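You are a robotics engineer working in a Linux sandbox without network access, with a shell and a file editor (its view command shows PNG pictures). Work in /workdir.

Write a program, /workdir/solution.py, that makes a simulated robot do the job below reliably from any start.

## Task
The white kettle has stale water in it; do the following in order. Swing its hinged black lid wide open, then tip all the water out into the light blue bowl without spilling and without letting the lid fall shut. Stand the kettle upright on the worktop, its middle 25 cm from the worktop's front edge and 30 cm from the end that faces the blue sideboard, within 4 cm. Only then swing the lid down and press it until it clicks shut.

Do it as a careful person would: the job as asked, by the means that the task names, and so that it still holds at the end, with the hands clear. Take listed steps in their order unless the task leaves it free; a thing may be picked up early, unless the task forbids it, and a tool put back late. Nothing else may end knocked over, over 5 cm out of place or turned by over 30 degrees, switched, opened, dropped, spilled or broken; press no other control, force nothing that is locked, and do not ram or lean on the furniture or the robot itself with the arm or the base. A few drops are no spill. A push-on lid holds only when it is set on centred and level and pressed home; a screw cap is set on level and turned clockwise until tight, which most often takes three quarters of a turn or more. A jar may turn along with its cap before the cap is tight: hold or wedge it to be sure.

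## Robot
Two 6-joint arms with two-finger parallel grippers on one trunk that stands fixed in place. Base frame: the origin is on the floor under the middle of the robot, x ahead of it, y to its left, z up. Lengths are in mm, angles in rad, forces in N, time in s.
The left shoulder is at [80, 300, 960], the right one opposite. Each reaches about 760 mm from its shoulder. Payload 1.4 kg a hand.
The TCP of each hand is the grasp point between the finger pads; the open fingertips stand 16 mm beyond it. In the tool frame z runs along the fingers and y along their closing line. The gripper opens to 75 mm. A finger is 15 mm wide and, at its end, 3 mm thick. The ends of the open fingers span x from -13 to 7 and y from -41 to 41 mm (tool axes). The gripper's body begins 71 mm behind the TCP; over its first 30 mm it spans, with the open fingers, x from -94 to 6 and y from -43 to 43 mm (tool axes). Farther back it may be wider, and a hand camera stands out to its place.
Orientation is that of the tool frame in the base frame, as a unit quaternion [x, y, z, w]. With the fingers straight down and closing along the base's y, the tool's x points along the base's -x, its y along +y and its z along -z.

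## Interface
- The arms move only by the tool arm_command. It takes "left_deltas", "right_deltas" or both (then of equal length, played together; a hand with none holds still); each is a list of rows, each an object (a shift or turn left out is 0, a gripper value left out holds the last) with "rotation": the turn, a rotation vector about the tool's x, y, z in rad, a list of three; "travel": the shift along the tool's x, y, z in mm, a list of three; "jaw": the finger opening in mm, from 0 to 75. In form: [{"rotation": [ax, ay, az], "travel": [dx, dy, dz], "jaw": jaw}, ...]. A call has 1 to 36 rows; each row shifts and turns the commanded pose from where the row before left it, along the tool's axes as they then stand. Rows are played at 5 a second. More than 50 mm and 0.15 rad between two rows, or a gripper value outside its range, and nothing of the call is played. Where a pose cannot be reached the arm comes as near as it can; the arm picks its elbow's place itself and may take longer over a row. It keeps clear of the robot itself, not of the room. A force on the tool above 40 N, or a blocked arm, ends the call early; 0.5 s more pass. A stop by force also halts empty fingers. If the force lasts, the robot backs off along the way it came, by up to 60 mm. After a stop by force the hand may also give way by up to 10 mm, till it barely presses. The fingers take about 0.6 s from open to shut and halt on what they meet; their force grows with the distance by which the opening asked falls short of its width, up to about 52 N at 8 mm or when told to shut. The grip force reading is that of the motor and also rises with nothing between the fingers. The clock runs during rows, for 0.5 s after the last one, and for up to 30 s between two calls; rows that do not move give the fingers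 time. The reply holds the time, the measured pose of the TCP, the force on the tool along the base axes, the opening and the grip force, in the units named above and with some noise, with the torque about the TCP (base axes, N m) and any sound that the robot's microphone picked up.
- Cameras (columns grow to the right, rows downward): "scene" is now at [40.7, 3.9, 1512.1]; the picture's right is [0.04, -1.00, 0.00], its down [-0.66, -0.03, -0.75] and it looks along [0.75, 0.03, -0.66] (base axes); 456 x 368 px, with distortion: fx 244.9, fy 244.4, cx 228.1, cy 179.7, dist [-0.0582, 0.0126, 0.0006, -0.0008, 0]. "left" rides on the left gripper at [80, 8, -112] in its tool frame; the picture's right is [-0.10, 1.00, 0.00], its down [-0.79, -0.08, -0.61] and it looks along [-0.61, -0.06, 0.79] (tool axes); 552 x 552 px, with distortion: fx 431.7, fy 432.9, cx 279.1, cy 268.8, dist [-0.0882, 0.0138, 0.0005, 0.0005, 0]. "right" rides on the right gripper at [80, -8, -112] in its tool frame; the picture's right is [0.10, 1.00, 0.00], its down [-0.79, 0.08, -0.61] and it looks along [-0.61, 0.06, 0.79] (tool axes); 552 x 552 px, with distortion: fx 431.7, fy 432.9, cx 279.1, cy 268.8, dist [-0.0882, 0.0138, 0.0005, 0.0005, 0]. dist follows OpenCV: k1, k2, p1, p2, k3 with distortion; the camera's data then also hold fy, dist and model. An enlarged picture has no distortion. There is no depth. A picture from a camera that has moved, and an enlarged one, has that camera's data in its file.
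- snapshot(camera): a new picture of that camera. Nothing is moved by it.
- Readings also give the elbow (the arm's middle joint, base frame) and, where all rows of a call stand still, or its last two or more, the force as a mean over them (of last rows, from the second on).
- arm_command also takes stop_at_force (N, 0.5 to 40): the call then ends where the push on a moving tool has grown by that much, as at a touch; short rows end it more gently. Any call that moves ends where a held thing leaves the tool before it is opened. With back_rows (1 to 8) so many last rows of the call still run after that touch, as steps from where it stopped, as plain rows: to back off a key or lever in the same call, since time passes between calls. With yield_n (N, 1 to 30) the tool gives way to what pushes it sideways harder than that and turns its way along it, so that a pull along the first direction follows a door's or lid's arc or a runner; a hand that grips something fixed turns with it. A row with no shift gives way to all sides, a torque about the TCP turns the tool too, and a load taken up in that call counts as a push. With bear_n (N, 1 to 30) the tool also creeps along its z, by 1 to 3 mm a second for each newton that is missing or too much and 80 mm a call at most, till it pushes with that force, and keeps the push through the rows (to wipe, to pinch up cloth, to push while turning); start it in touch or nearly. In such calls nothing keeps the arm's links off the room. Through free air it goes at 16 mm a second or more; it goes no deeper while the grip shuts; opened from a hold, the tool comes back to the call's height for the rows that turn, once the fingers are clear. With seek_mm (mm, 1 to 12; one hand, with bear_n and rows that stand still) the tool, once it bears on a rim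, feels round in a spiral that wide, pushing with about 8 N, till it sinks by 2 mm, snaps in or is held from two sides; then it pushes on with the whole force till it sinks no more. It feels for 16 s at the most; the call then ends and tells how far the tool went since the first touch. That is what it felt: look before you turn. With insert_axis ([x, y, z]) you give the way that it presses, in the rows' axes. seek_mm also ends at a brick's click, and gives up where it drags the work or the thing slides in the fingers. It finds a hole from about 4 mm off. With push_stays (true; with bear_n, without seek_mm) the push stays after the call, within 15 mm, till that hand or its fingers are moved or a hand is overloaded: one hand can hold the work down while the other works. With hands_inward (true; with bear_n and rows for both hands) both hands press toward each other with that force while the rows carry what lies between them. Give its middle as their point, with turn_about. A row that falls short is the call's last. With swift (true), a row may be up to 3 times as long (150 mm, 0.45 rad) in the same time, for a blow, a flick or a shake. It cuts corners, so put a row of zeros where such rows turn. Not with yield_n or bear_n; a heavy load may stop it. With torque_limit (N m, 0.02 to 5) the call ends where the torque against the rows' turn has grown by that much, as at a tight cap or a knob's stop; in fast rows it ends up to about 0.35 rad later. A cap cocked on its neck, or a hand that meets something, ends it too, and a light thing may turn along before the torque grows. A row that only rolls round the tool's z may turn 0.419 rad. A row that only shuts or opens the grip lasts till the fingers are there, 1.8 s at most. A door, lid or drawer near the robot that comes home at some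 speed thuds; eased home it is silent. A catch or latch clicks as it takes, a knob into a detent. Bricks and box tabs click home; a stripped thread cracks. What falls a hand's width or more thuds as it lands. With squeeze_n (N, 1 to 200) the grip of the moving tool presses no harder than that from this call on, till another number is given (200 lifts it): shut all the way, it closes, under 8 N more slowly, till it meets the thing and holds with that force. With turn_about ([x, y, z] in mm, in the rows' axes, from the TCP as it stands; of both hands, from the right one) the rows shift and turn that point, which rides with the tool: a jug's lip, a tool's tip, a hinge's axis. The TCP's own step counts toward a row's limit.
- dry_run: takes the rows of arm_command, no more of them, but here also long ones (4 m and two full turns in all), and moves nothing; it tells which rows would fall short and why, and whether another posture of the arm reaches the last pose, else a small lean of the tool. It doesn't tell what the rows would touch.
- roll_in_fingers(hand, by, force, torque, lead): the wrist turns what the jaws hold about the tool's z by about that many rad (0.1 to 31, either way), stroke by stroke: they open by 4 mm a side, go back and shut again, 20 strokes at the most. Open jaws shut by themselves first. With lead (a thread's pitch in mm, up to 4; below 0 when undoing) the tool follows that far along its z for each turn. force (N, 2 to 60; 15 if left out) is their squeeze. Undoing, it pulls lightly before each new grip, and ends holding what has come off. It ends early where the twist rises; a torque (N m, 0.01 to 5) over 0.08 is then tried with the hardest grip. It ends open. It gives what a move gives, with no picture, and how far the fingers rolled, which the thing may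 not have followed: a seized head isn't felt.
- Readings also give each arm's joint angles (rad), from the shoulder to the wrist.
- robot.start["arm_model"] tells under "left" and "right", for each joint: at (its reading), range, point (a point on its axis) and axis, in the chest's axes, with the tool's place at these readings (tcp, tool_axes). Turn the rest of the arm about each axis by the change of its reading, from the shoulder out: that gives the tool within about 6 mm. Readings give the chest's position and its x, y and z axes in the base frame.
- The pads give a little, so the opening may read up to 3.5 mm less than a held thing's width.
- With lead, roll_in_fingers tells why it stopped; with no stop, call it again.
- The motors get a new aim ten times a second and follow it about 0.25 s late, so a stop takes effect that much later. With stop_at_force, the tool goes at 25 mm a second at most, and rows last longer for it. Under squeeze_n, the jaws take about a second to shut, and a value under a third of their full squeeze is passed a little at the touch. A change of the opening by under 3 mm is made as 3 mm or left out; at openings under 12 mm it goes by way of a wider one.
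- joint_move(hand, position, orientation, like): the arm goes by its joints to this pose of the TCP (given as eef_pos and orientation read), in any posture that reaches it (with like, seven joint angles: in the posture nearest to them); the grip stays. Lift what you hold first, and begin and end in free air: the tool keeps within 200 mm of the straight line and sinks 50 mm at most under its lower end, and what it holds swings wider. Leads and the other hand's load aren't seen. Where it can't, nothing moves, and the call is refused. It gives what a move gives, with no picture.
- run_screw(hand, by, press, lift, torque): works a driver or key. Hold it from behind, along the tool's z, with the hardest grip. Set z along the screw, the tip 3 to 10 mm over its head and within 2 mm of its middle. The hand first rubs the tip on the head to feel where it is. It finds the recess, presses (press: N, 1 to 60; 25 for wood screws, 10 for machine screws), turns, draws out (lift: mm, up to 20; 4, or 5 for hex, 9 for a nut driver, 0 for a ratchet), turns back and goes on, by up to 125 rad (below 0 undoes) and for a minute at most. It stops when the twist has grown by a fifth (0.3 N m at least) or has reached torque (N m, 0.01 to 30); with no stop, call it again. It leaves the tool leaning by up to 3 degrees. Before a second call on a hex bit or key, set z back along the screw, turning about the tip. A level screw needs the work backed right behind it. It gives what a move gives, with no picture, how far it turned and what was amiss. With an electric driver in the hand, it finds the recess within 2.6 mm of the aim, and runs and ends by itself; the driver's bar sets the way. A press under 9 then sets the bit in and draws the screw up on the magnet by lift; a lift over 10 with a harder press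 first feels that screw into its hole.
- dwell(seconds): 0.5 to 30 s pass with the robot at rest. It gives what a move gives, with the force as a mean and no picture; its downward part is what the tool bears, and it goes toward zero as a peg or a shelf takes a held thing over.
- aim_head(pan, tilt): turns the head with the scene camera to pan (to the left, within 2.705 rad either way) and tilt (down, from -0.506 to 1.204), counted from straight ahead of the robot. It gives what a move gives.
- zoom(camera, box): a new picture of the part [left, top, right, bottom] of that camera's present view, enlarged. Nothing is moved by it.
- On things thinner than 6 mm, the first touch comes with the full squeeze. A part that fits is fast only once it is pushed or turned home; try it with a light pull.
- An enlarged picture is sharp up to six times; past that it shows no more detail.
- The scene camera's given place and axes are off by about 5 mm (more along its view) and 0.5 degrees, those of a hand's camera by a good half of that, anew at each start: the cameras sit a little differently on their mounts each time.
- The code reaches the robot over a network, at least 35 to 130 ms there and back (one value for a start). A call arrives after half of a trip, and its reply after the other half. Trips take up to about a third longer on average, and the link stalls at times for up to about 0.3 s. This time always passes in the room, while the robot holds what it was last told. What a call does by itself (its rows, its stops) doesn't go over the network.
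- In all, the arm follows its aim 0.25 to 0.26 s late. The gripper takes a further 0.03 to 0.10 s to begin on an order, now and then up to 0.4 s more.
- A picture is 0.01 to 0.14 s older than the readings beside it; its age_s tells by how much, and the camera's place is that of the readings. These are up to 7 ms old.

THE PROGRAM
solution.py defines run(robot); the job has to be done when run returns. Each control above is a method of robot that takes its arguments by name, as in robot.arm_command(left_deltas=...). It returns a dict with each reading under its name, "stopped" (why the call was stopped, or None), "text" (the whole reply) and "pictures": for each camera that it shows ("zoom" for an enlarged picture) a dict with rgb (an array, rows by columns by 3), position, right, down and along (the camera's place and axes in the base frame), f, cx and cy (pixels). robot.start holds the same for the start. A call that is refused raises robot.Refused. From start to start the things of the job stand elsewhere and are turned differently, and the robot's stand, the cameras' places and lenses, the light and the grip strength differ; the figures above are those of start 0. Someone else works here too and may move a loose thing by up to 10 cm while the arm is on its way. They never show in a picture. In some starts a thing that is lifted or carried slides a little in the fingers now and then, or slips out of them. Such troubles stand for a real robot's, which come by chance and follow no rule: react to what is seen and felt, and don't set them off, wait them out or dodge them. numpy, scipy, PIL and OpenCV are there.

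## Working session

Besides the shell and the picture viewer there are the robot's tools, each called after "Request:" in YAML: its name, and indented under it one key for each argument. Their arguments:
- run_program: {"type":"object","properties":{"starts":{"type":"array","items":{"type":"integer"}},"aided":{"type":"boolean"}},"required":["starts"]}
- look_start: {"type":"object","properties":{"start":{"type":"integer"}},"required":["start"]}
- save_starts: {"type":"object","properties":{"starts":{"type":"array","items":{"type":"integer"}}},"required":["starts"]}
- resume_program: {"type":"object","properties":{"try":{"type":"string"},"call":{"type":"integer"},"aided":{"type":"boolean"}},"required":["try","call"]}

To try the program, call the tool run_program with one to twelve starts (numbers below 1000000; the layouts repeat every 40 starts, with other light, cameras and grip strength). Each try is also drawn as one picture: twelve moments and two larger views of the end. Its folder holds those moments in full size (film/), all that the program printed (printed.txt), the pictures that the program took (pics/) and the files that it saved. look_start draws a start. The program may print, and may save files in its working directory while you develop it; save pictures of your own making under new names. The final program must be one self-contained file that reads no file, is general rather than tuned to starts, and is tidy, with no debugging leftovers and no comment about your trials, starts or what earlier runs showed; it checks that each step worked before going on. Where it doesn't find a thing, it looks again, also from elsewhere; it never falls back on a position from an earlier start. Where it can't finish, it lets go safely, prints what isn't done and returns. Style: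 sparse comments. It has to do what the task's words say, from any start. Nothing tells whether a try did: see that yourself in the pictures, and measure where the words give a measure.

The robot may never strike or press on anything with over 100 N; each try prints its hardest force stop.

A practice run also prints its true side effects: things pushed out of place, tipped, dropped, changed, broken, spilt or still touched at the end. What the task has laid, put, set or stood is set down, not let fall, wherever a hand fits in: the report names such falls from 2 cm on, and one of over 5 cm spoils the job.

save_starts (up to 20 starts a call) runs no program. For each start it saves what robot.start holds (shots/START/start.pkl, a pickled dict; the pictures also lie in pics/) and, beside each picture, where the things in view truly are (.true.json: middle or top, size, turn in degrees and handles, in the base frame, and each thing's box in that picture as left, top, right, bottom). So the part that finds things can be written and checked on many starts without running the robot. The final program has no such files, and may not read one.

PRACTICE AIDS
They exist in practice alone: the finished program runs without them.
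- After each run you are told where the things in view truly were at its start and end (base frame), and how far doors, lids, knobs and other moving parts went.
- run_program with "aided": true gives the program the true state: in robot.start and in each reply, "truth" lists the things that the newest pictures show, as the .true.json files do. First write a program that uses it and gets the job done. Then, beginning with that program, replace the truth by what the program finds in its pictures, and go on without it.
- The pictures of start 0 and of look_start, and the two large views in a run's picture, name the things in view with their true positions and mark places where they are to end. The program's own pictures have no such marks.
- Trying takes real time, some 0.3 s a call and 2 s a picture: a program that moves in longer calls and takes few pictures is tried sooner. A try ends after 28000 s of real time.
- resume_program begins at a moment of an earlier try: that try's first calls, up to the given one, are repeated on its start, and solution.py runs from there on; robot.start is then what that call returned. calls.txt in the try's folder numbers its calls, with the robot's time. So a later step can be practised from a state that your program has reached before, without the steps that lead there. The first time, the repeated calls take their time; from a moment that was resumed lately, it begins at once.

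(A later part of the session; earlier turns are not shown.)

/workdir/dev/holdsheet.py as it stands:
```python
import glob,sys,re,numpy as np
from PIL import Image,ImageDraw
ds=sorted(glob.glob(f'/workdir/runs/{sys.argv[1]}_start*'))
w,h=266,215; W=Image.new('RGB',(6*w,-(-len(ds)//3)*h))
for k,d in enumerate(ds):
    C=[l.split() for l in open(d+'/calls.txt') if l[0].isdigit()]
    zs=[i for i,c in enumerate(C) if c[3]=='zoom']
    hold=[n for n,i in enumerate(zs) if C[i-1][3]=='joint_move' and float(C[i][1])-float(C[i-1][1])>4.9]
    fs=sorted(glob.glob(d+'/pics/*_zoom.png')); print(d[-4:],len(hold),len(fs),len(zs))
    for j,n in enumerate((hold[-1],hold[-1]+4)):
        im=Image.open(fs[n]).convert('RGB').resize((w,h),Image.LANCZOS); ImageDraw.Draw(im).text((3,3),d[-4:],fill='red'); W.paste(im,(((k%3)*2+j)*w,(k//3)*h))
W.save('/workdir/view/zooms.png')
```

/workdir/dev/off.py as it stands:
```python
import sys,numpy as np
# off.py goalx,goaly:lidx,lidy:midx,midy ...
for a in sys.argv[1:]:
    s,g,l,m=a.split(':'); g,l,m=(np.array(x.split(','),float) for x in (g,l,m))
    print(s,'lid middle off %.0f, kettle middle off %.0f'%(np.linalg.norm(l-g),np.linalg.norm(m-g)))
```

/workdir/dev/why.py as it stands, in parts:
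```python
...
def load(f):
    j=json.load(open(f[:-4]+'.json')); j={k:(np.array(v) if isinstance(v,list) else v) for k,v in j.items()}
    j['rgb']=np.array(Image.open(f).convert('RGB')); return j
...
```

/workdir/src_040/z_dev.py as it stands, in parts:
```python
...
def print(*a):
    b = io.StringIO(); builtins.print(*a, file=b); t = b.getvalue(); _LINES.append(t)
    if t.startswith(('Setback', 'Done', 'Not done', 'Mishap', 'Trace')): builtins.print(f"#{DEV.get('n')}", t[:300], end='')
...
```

View /workdir/view/zooms.png

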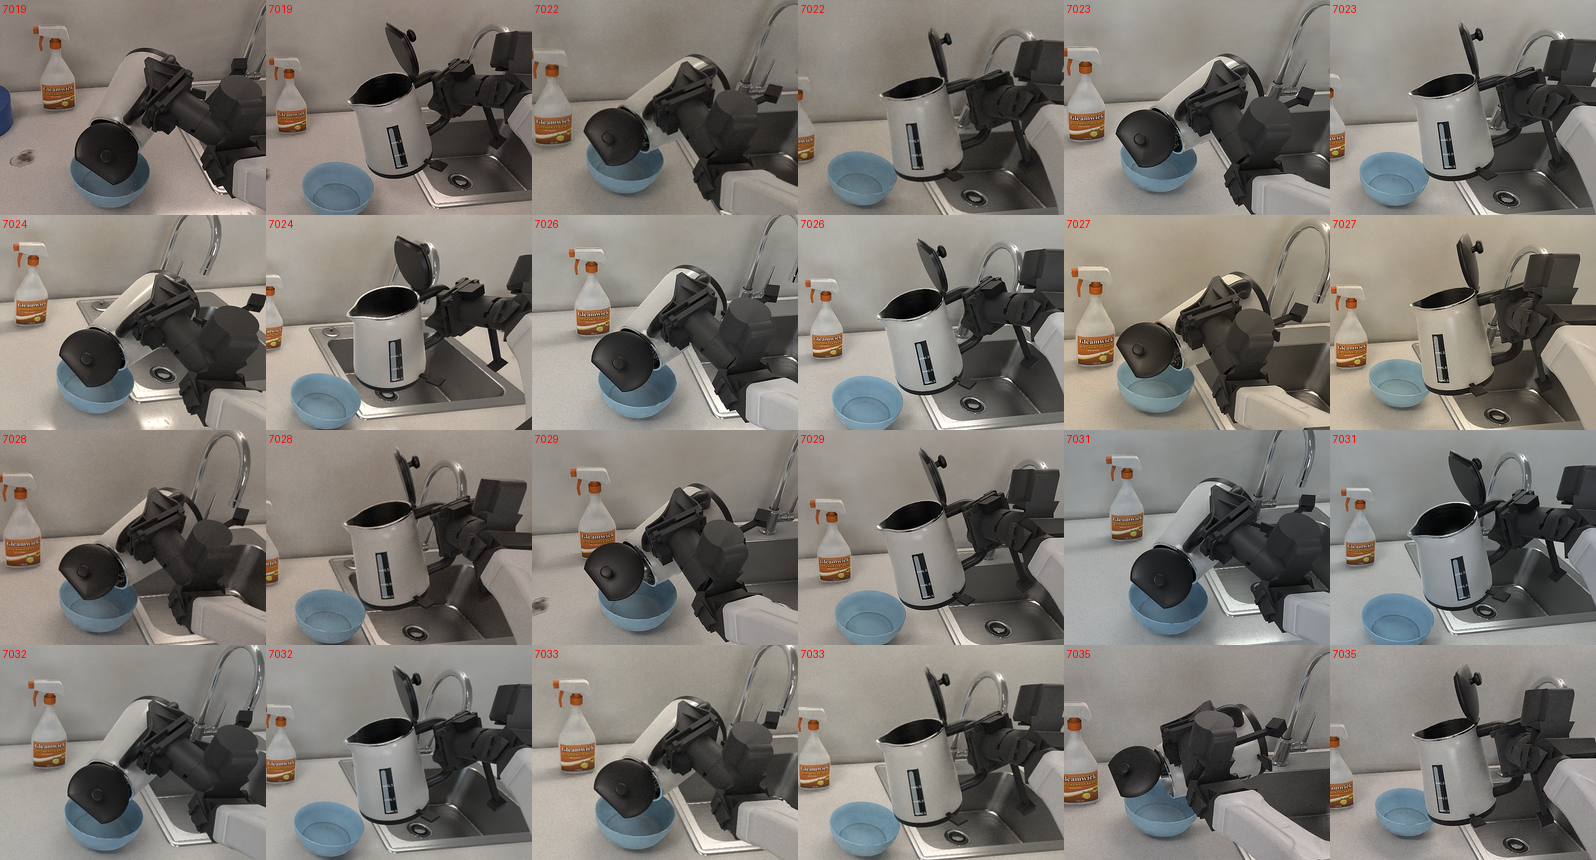

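View /workdir/runs/056_start7027/film.png

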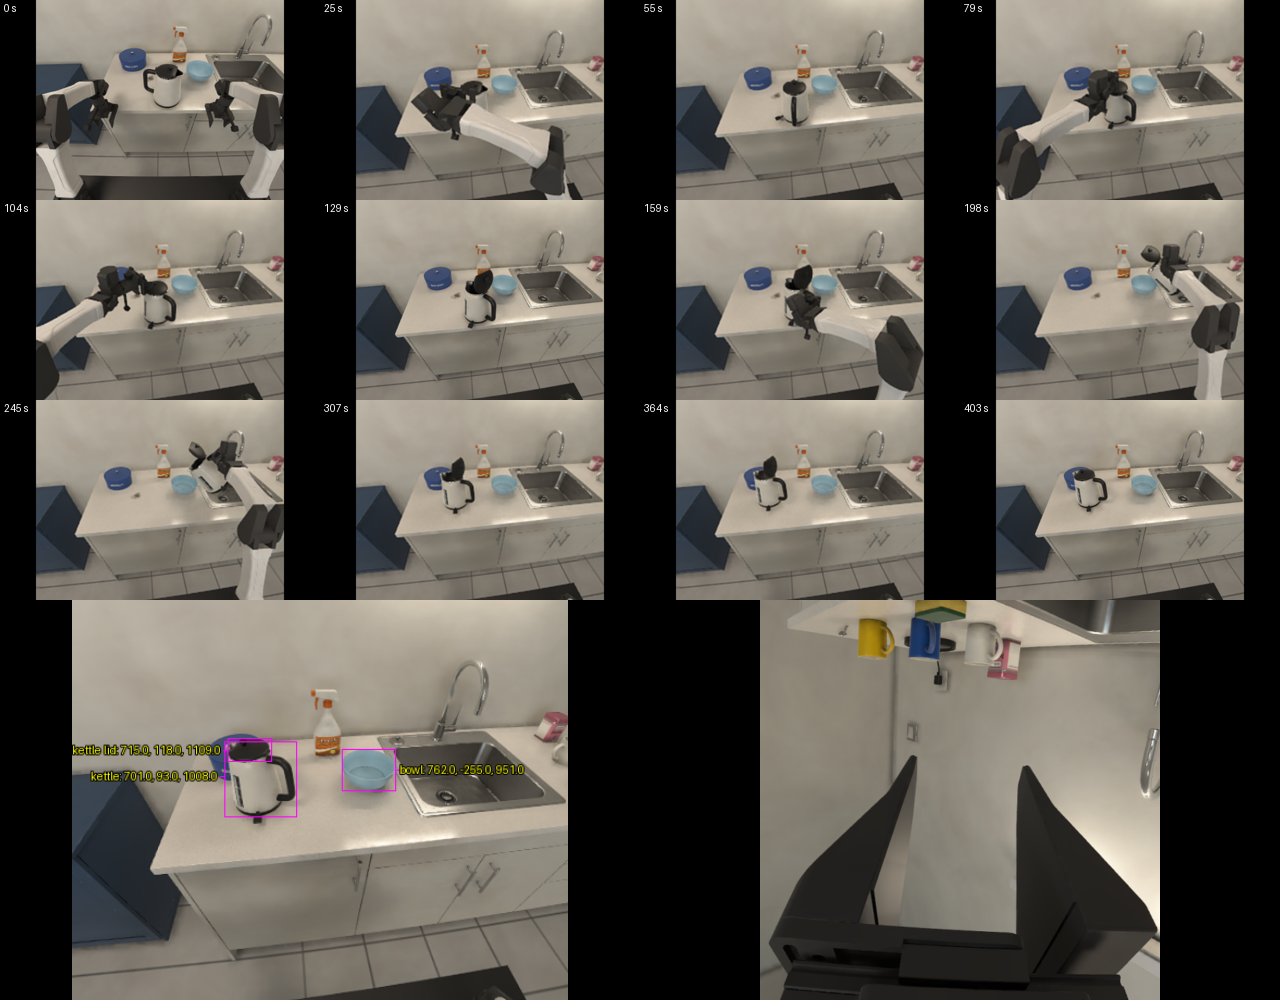

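```bash
cd /workdir && python3 - <<'E'
import glob,json
for s in (27,35):
    for f in sorted(glob.glob(f'shots/{s}/pics/*.true.json')):
        d=json.load(open(f)); L=d if isinstance(d,list) else d.get('things',d)
        print(s,f.split('/')[-1],[(t['name'],t.get('top') or t.get('middle') or t.get('centre')) for t in L] if isinstance(L,list) else L)
E
grep -rh "worktop top" runs/*start*027/*.txt runs/*start27/*.txt 2>/dev/null | head -3; python3 - <<'E'
import pickle
L=pickle.load(open('/workdir/dev/layouts.pkl','rb'))
for s in (27,35,36,37,39):
    try: print(s,L[s])
    except Exception as e: print(s,'?',e)
E
```

```text
27 000_left.true.json [('kettle lid', [570.0, -31.0, 1109.0]), ('kettle', [578.0, -4.0, 1008.0]), ('bowl', [762.0, -255.0, 951.0])]
27 000_right.true.json [('kettle lid', [570.0, -31.0, 1109.0]), ('kettle', [578.0, -4.0, 1008.0]), ('bowl', [762.0, -255.0, 951.0])]
27 000_scene.true.json [('kettle lid', [570.0, -31.0, 1109.0]), ('kettle', [578.0, -4.0, 1008.0]), ('bowl', [762.0, -255.0, 951.0])]
35 000_left.true.json [('kettle lid', [621.0, 41.0, 1109.0]), ('kettle', [644.0, 57.0, 1008.0]), ('bowl', [766.0, -221.0, 951.0])]
35 000_right.true.json [('kettle lid', [621.0, 41.0, 1109.0]), ('kettle', [644.0, 57.0, 1008.0]), ('bowl', [766.0, -221.0, 951.0])]
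35 000_scene.true.json [('kettle lid', [621.0, 41.0, 1109.0]), ('kettle', [644.0, 57.0, 1008.0]), ('bowl', [766.0, -221.0, 951.0])]
27 {'K': array([[ 2.58819045e-01, -9.65925826e-01,  0.00000000e+00,
         5.70870781e+02],
       [ 9.65925826e-01,  2.58819045e-01,  0.00000000e+00,
        -3.10348105e+01],
       [ 0.00000000e+00,  0.00000000e+00,  1.00000000e+00,
         9.10000000e+02],
       [ 0.00000000e+00,  0.00000000e+00,  0.00000000e+00,
         1.00000000e+00]]), 'B': [762.0, -255.0, 951.0], 'W': array([[  1.,   0.,   0., 479.],
       [  0.,   1.,   0., 414.],
       [  0.,   0.,   1., 910.],
       [  0.,   0.,   0.,   1.]])}
35 {'K': array([[ 8.09016994e-01, -5.87785252e-01,  0.00000000e+00,
         6.21712269e+02],
       [ 5.87785252e-01,  8.09016994e-01,  0.00000000e+00,
         4.07252342e+01],
       [ 0.00000000e+00,  0.00000000e+00,  1.00000000e+00,
         9.10000000e+02],
       [ 0.00000000e+00,  0.00000000e+00,  0.00000000e+00,
         1.00000000e+00]]), 'B': [766.0, -221.0, 951.0], 'W': array([[ 9.99847695e-01, -1.74524064e-02,  0.00000000e+00,
         4.68123752e+02],
       [ 1.74524064e-02,  9.99847695e-01,  0.00000000e+00,
         3.93939992e+02],
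       [ 0.00000000e+00,  0.00000000e+00,  1.00000000e+00,
         9.10000000e+02],
       [ 0.00000000e+00,  0.00000000e+00,  0.00000000e+00,
         1.00000000e+00]])}
36 {'K': array([[-7.19339800e-01, -6.94658370e-01,  0.00000000e+00,
         6.53931611e+02],
       [ 6.94658370e-01, -7.19339800e-01,  0.00000000e+00,
         1.12129690e+02],
       [ 0.00000000e+00,  0.00000000e+00,  1.00000000e+00,
         9.10000000e+02],
       [ 0.00000000e+00,  0.00000000e+00,  0.00000000e+00,
         1.00000000e+00]]), 'B': [774.0, -199.0, 951.0], 'W': array([[  1.,   0.,   0., 475.],
       [  0.,   1.,   0., 245.],
       [  0.,   0.,   1., 910.],
       [  0.,   0.,   0.,   1.]])}
37 {'K': array([[-5.44639035e-01, -8.38670568e-01,  0.00000000e+00,
         5.60419479e+02],
       [ 8.38670568e-01, -5.44639035e-01,  0.00000000e+00,
         1.25937166e+02],
       [ 0.00000000e+00,  0.00000000e+00,  1.00000000e+00,
         9.10000000e+02],
       [ 0.00000000e+00,  0.00000000e+00,  0.00000000e+00,
         1.00000000e+00]]), 'B': [537.0, -143.0, 951.0], 'W': array([[  1.,   0.,   0., 437.],
       [  0.,   1.,   0., 465.],
       [  0.,   0.,   1., 910.],
       [  0.,   0.,   0.,   1.]])}
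39 {'K': array([[-6.29320391e-01, -7.77145961e-01,  0.00000000e+00,
         6.41060777e+02],
       [ 7.77145961e-01, -6.29320391e-01,  0.00000000e+00,
         1.97082724e+02],
       [ 0.00000000e+00,  0.00000000e+00,  1.00000000e+00,
         9.10000000e+02],
       [ 0.00000000e+00,  0.00000000e+00,  0.00000000e+00,
         1.00000000e+00]]), 'B': [627.0, -245.0, 951.0], 'W': array([[  1.,   0.,   0., 436.],
       [  0.,   1.,   0., 348.],
       [  0.,   0.,   1., 910.],
       [  0.,   0.,   0.,   1.]])}
```

Request:
run_program:
  starts: [7036,7037,7039]

```text
start 7036: the program ran to its end; ended at 459 s after 372 calls; force stops 0; side effects: none; picture: runs/057_start7036/film.png
truly, at the start (base frame, mm): kettle lid middle [654.0, 112.0, 1109.0], turned to -0.0 degrees (shut 0.0, open 82.0); kettle middle [634.0, 132.0, 1008.0], turned 136.0 degrees; bowl middle [774.0, -199.0, 951.0], turned 93.0 degrees; kettle switch middle [683.0, 218.0, 932.0], turned to -0.0 degrees (shut 0.0, open 14.0); sink counter cupboard door middle [527.0, 178.0, 515.0], turned to 0.0 degrees (shut 0.0, open 94.0)
truly, at the end (base frame, mm): kettle lid middle [734.0, 215.0, 1109.0], turned to -0.0 degrees (shut 0.0, open 82.0); kettle middle [723.0, 189.0, 1008.0], turned -110.0 degrees; bowl middle [774.0, -199.0, 951.0], turned 93.0 degrees
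truly, parts that move: kettle lid turns from 0 (shut) to 82 (open) degrees: -0 at the start, -0 to 82 on the way, -0 at the end; kettle switch turns from 0 (shut) to 14 (open) degrees: -0 at the start, -0 to -0 on the way, 0 at the end; sink counter cupboard door turns from 0 (shut) to 94 (open) degrees: 0 at the start, 0 to 0 on the way, 0 at the end; spray bottle trigger turns from 0 (shut) to 20 (open) degrees: -0 at the start, -0 to -0 on the way, -0 at the end; tap spout turns from 0 (shut) to 60 (open) degrees: 0 at the start, 0 to 0 on the way, 0 at the end
Done: the kettle is empty, stands on its place, and its lid has clicked shut.

start 7037: the program ran to its end; ended at 526 s after 414 calls; force stops 0; side effects: none; picture: runs/057_start7037/film.png
truly, at the start (base frame, mm): kettle lid middle [560.0, 126.0, 1109.0], turned to -0.0 degrees (shut 0.0, open 82.0); kettle middle [545.0, 149.0, 1008.0], turned 123.0 degrees; bowl middle [537.0, -143.0, 951.0], turned 48.0 degrees; kettle switch middle [613.0, 222.0, 932.0], turned to -0.0 degrees (shut 0.0, open 14.0); sink counter cupboard door middle [477.0, 128.0, 515.0], turned to 0.0 degrees (shut 0.0, open 94.0)
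truly, at the end (base frame, mm): kettle lid middle [679.0, 162.0, 1109.0], turned to -0.0 degrees (shut 0.0, open 82.0); kettle middle [670.0, 135.0, 1008.0], turned -108.0 degrees; bowl middle [537.0, -143.0, 951.0], turned 48.0 degrees; left sink counter worktop top [738.0, 73.0, 910.0], turned -90.0 degrees
truly, parts that move: kettle lid turns from 0 (shut) to 82 (open) degrees: -0 at the start, -0 to 82 on the way, -0 at the end; kettle switch turns from 0 (shut) to 14 (open) degrees: -0 at the start, -0 to -0 on the way, 0 at the end; sink counter cupboard door turns from 0 (shut) to 94 (open) degrees: 0 at the start, 0 to 0 on the way, 0 at the end; spray bottle trigger turns from 0 (shut) to 20 (open) degrees: -0 at the start, -0 to -0 on the way, -0 at the end; tap spout turns from 0 (shut) to 60 (open) degrees: 0 at the start, 0 to 0 on the way, 0 at the end
Done: the kettle is empty, stands on its place, and its lid has clicked shut.

start 7039: the program ran to its end; ended at 434 s after 366 calls; force stops 0; side effects: none; picture: runs/057_start7039/film.png
truly, at the start (base frame, mm): kettle lid middle [640.0, 196.0, 1109.0], turned to -0.0 degrees (shut 0.0, open 82.0); kettle middle [623.0, 219.0, 1008.0], turned 129.0 degrees; bowl middle [627.0, -245.0, 951.0], turned -149.0 degrees; left sink counter worktop top [738.0, 23.0, 910.0], turned -90.0 degrees
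truly, at the end (base frame, mm): kettle lid middle [685.0, 111.0, 1109.0], turned to -0.0 degrees (shut 0.0, open 82.0); kettle middle [674.0, 85.0, 1008.0], turned -112.0 degrees; bowl middle [627.0, -245.0, 951.0], turned -149.0 degrees; left sink counter worktop top [738.0, 23.0, 910.0], turned -90.0 degrees
truly, parts that move: kettle lid turns from 0 (shut) to 82 (open) degrees: -0 at the start, -0 to 82 on the way, -0 at the end; kettle switch turns from 0 (shut) to 14 (open) degrees: -0 at the start, -0 to -0 on the way, 0 at the end; spray bottle trigger turns from 0 (shut) to 20 (open) degrees: -0 at the start, -0 to -0 on the way, -0 at the end; tap spout turns from 0 (shut) to 60 (open) degrees: 0 at the start, 0 to 0 on the way, 0 at the end
Done: the kettle is empty, stands on its place, and its lid has clicked shut.
```

```bash
cd /workdir && python3 dev/off.py 7036:730,200:734,215:723,189 7037:680,150:679,162:670,135 7039:680,100:685,111:674,85 && python3 dev/holdsheet.py 057; cmp solution.py dev/solution_052.py && echo final; grep -nE "open\(|pickle|truth|DEV|imwrite|\.save\(|start [0-9]" solution.py; grep -n "print(" solution.py; grep -n "^import\|^from" solution.py
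```

```text
7036 lid middle off 16, kettle middle off 13
7037 lid middle off 12, kettle middle off 18
7039 lid middle off 12, kettle middle off 16
7036 1 42 42
7037 1 49 49
7039 1 42 42
final
1272:                print("Not done: keeping the lid from falling shut. All else is done." if job.lid_fell else
1279:            print(f"Setback: {setback}.")
1280:    print("Not done:", "standing the kettle on its place and shutting the lid." if job.emptied else
6:import itertools
7:import time
8:from collections import namedtuple
10:import cv2
11:import numpy as np
12:from scipy.ndimage import gaussian_filter1d, map_coordinates
13:from scipy.spatial.transform import Rotation
```

View /workdir/view/zooms.png

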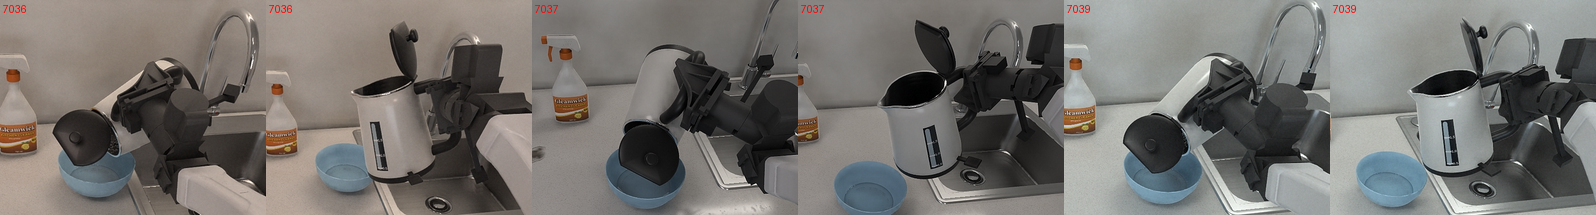

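View /workdir/runs/057_start7037/film.png

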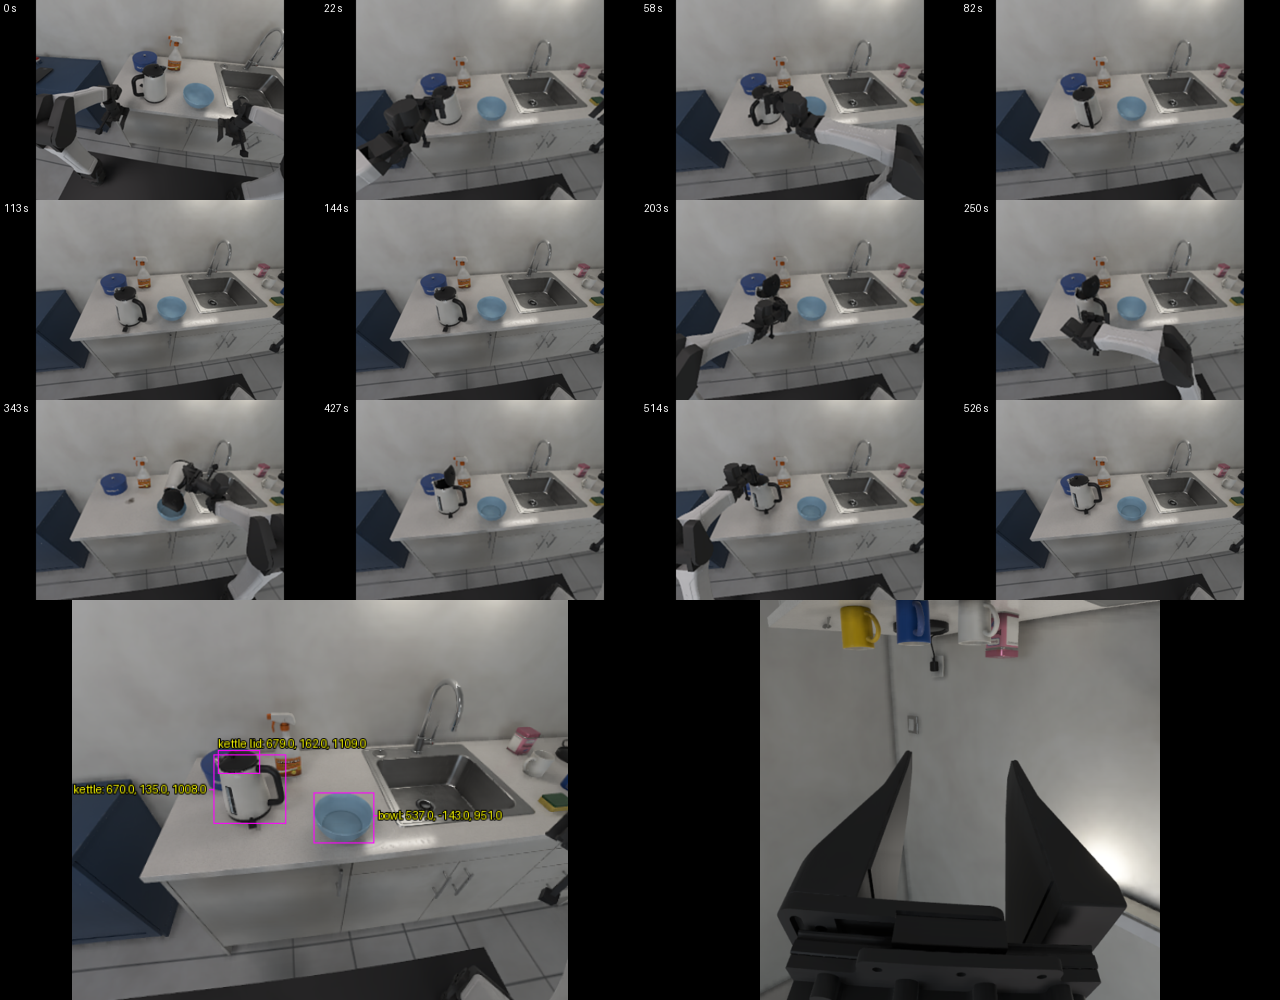

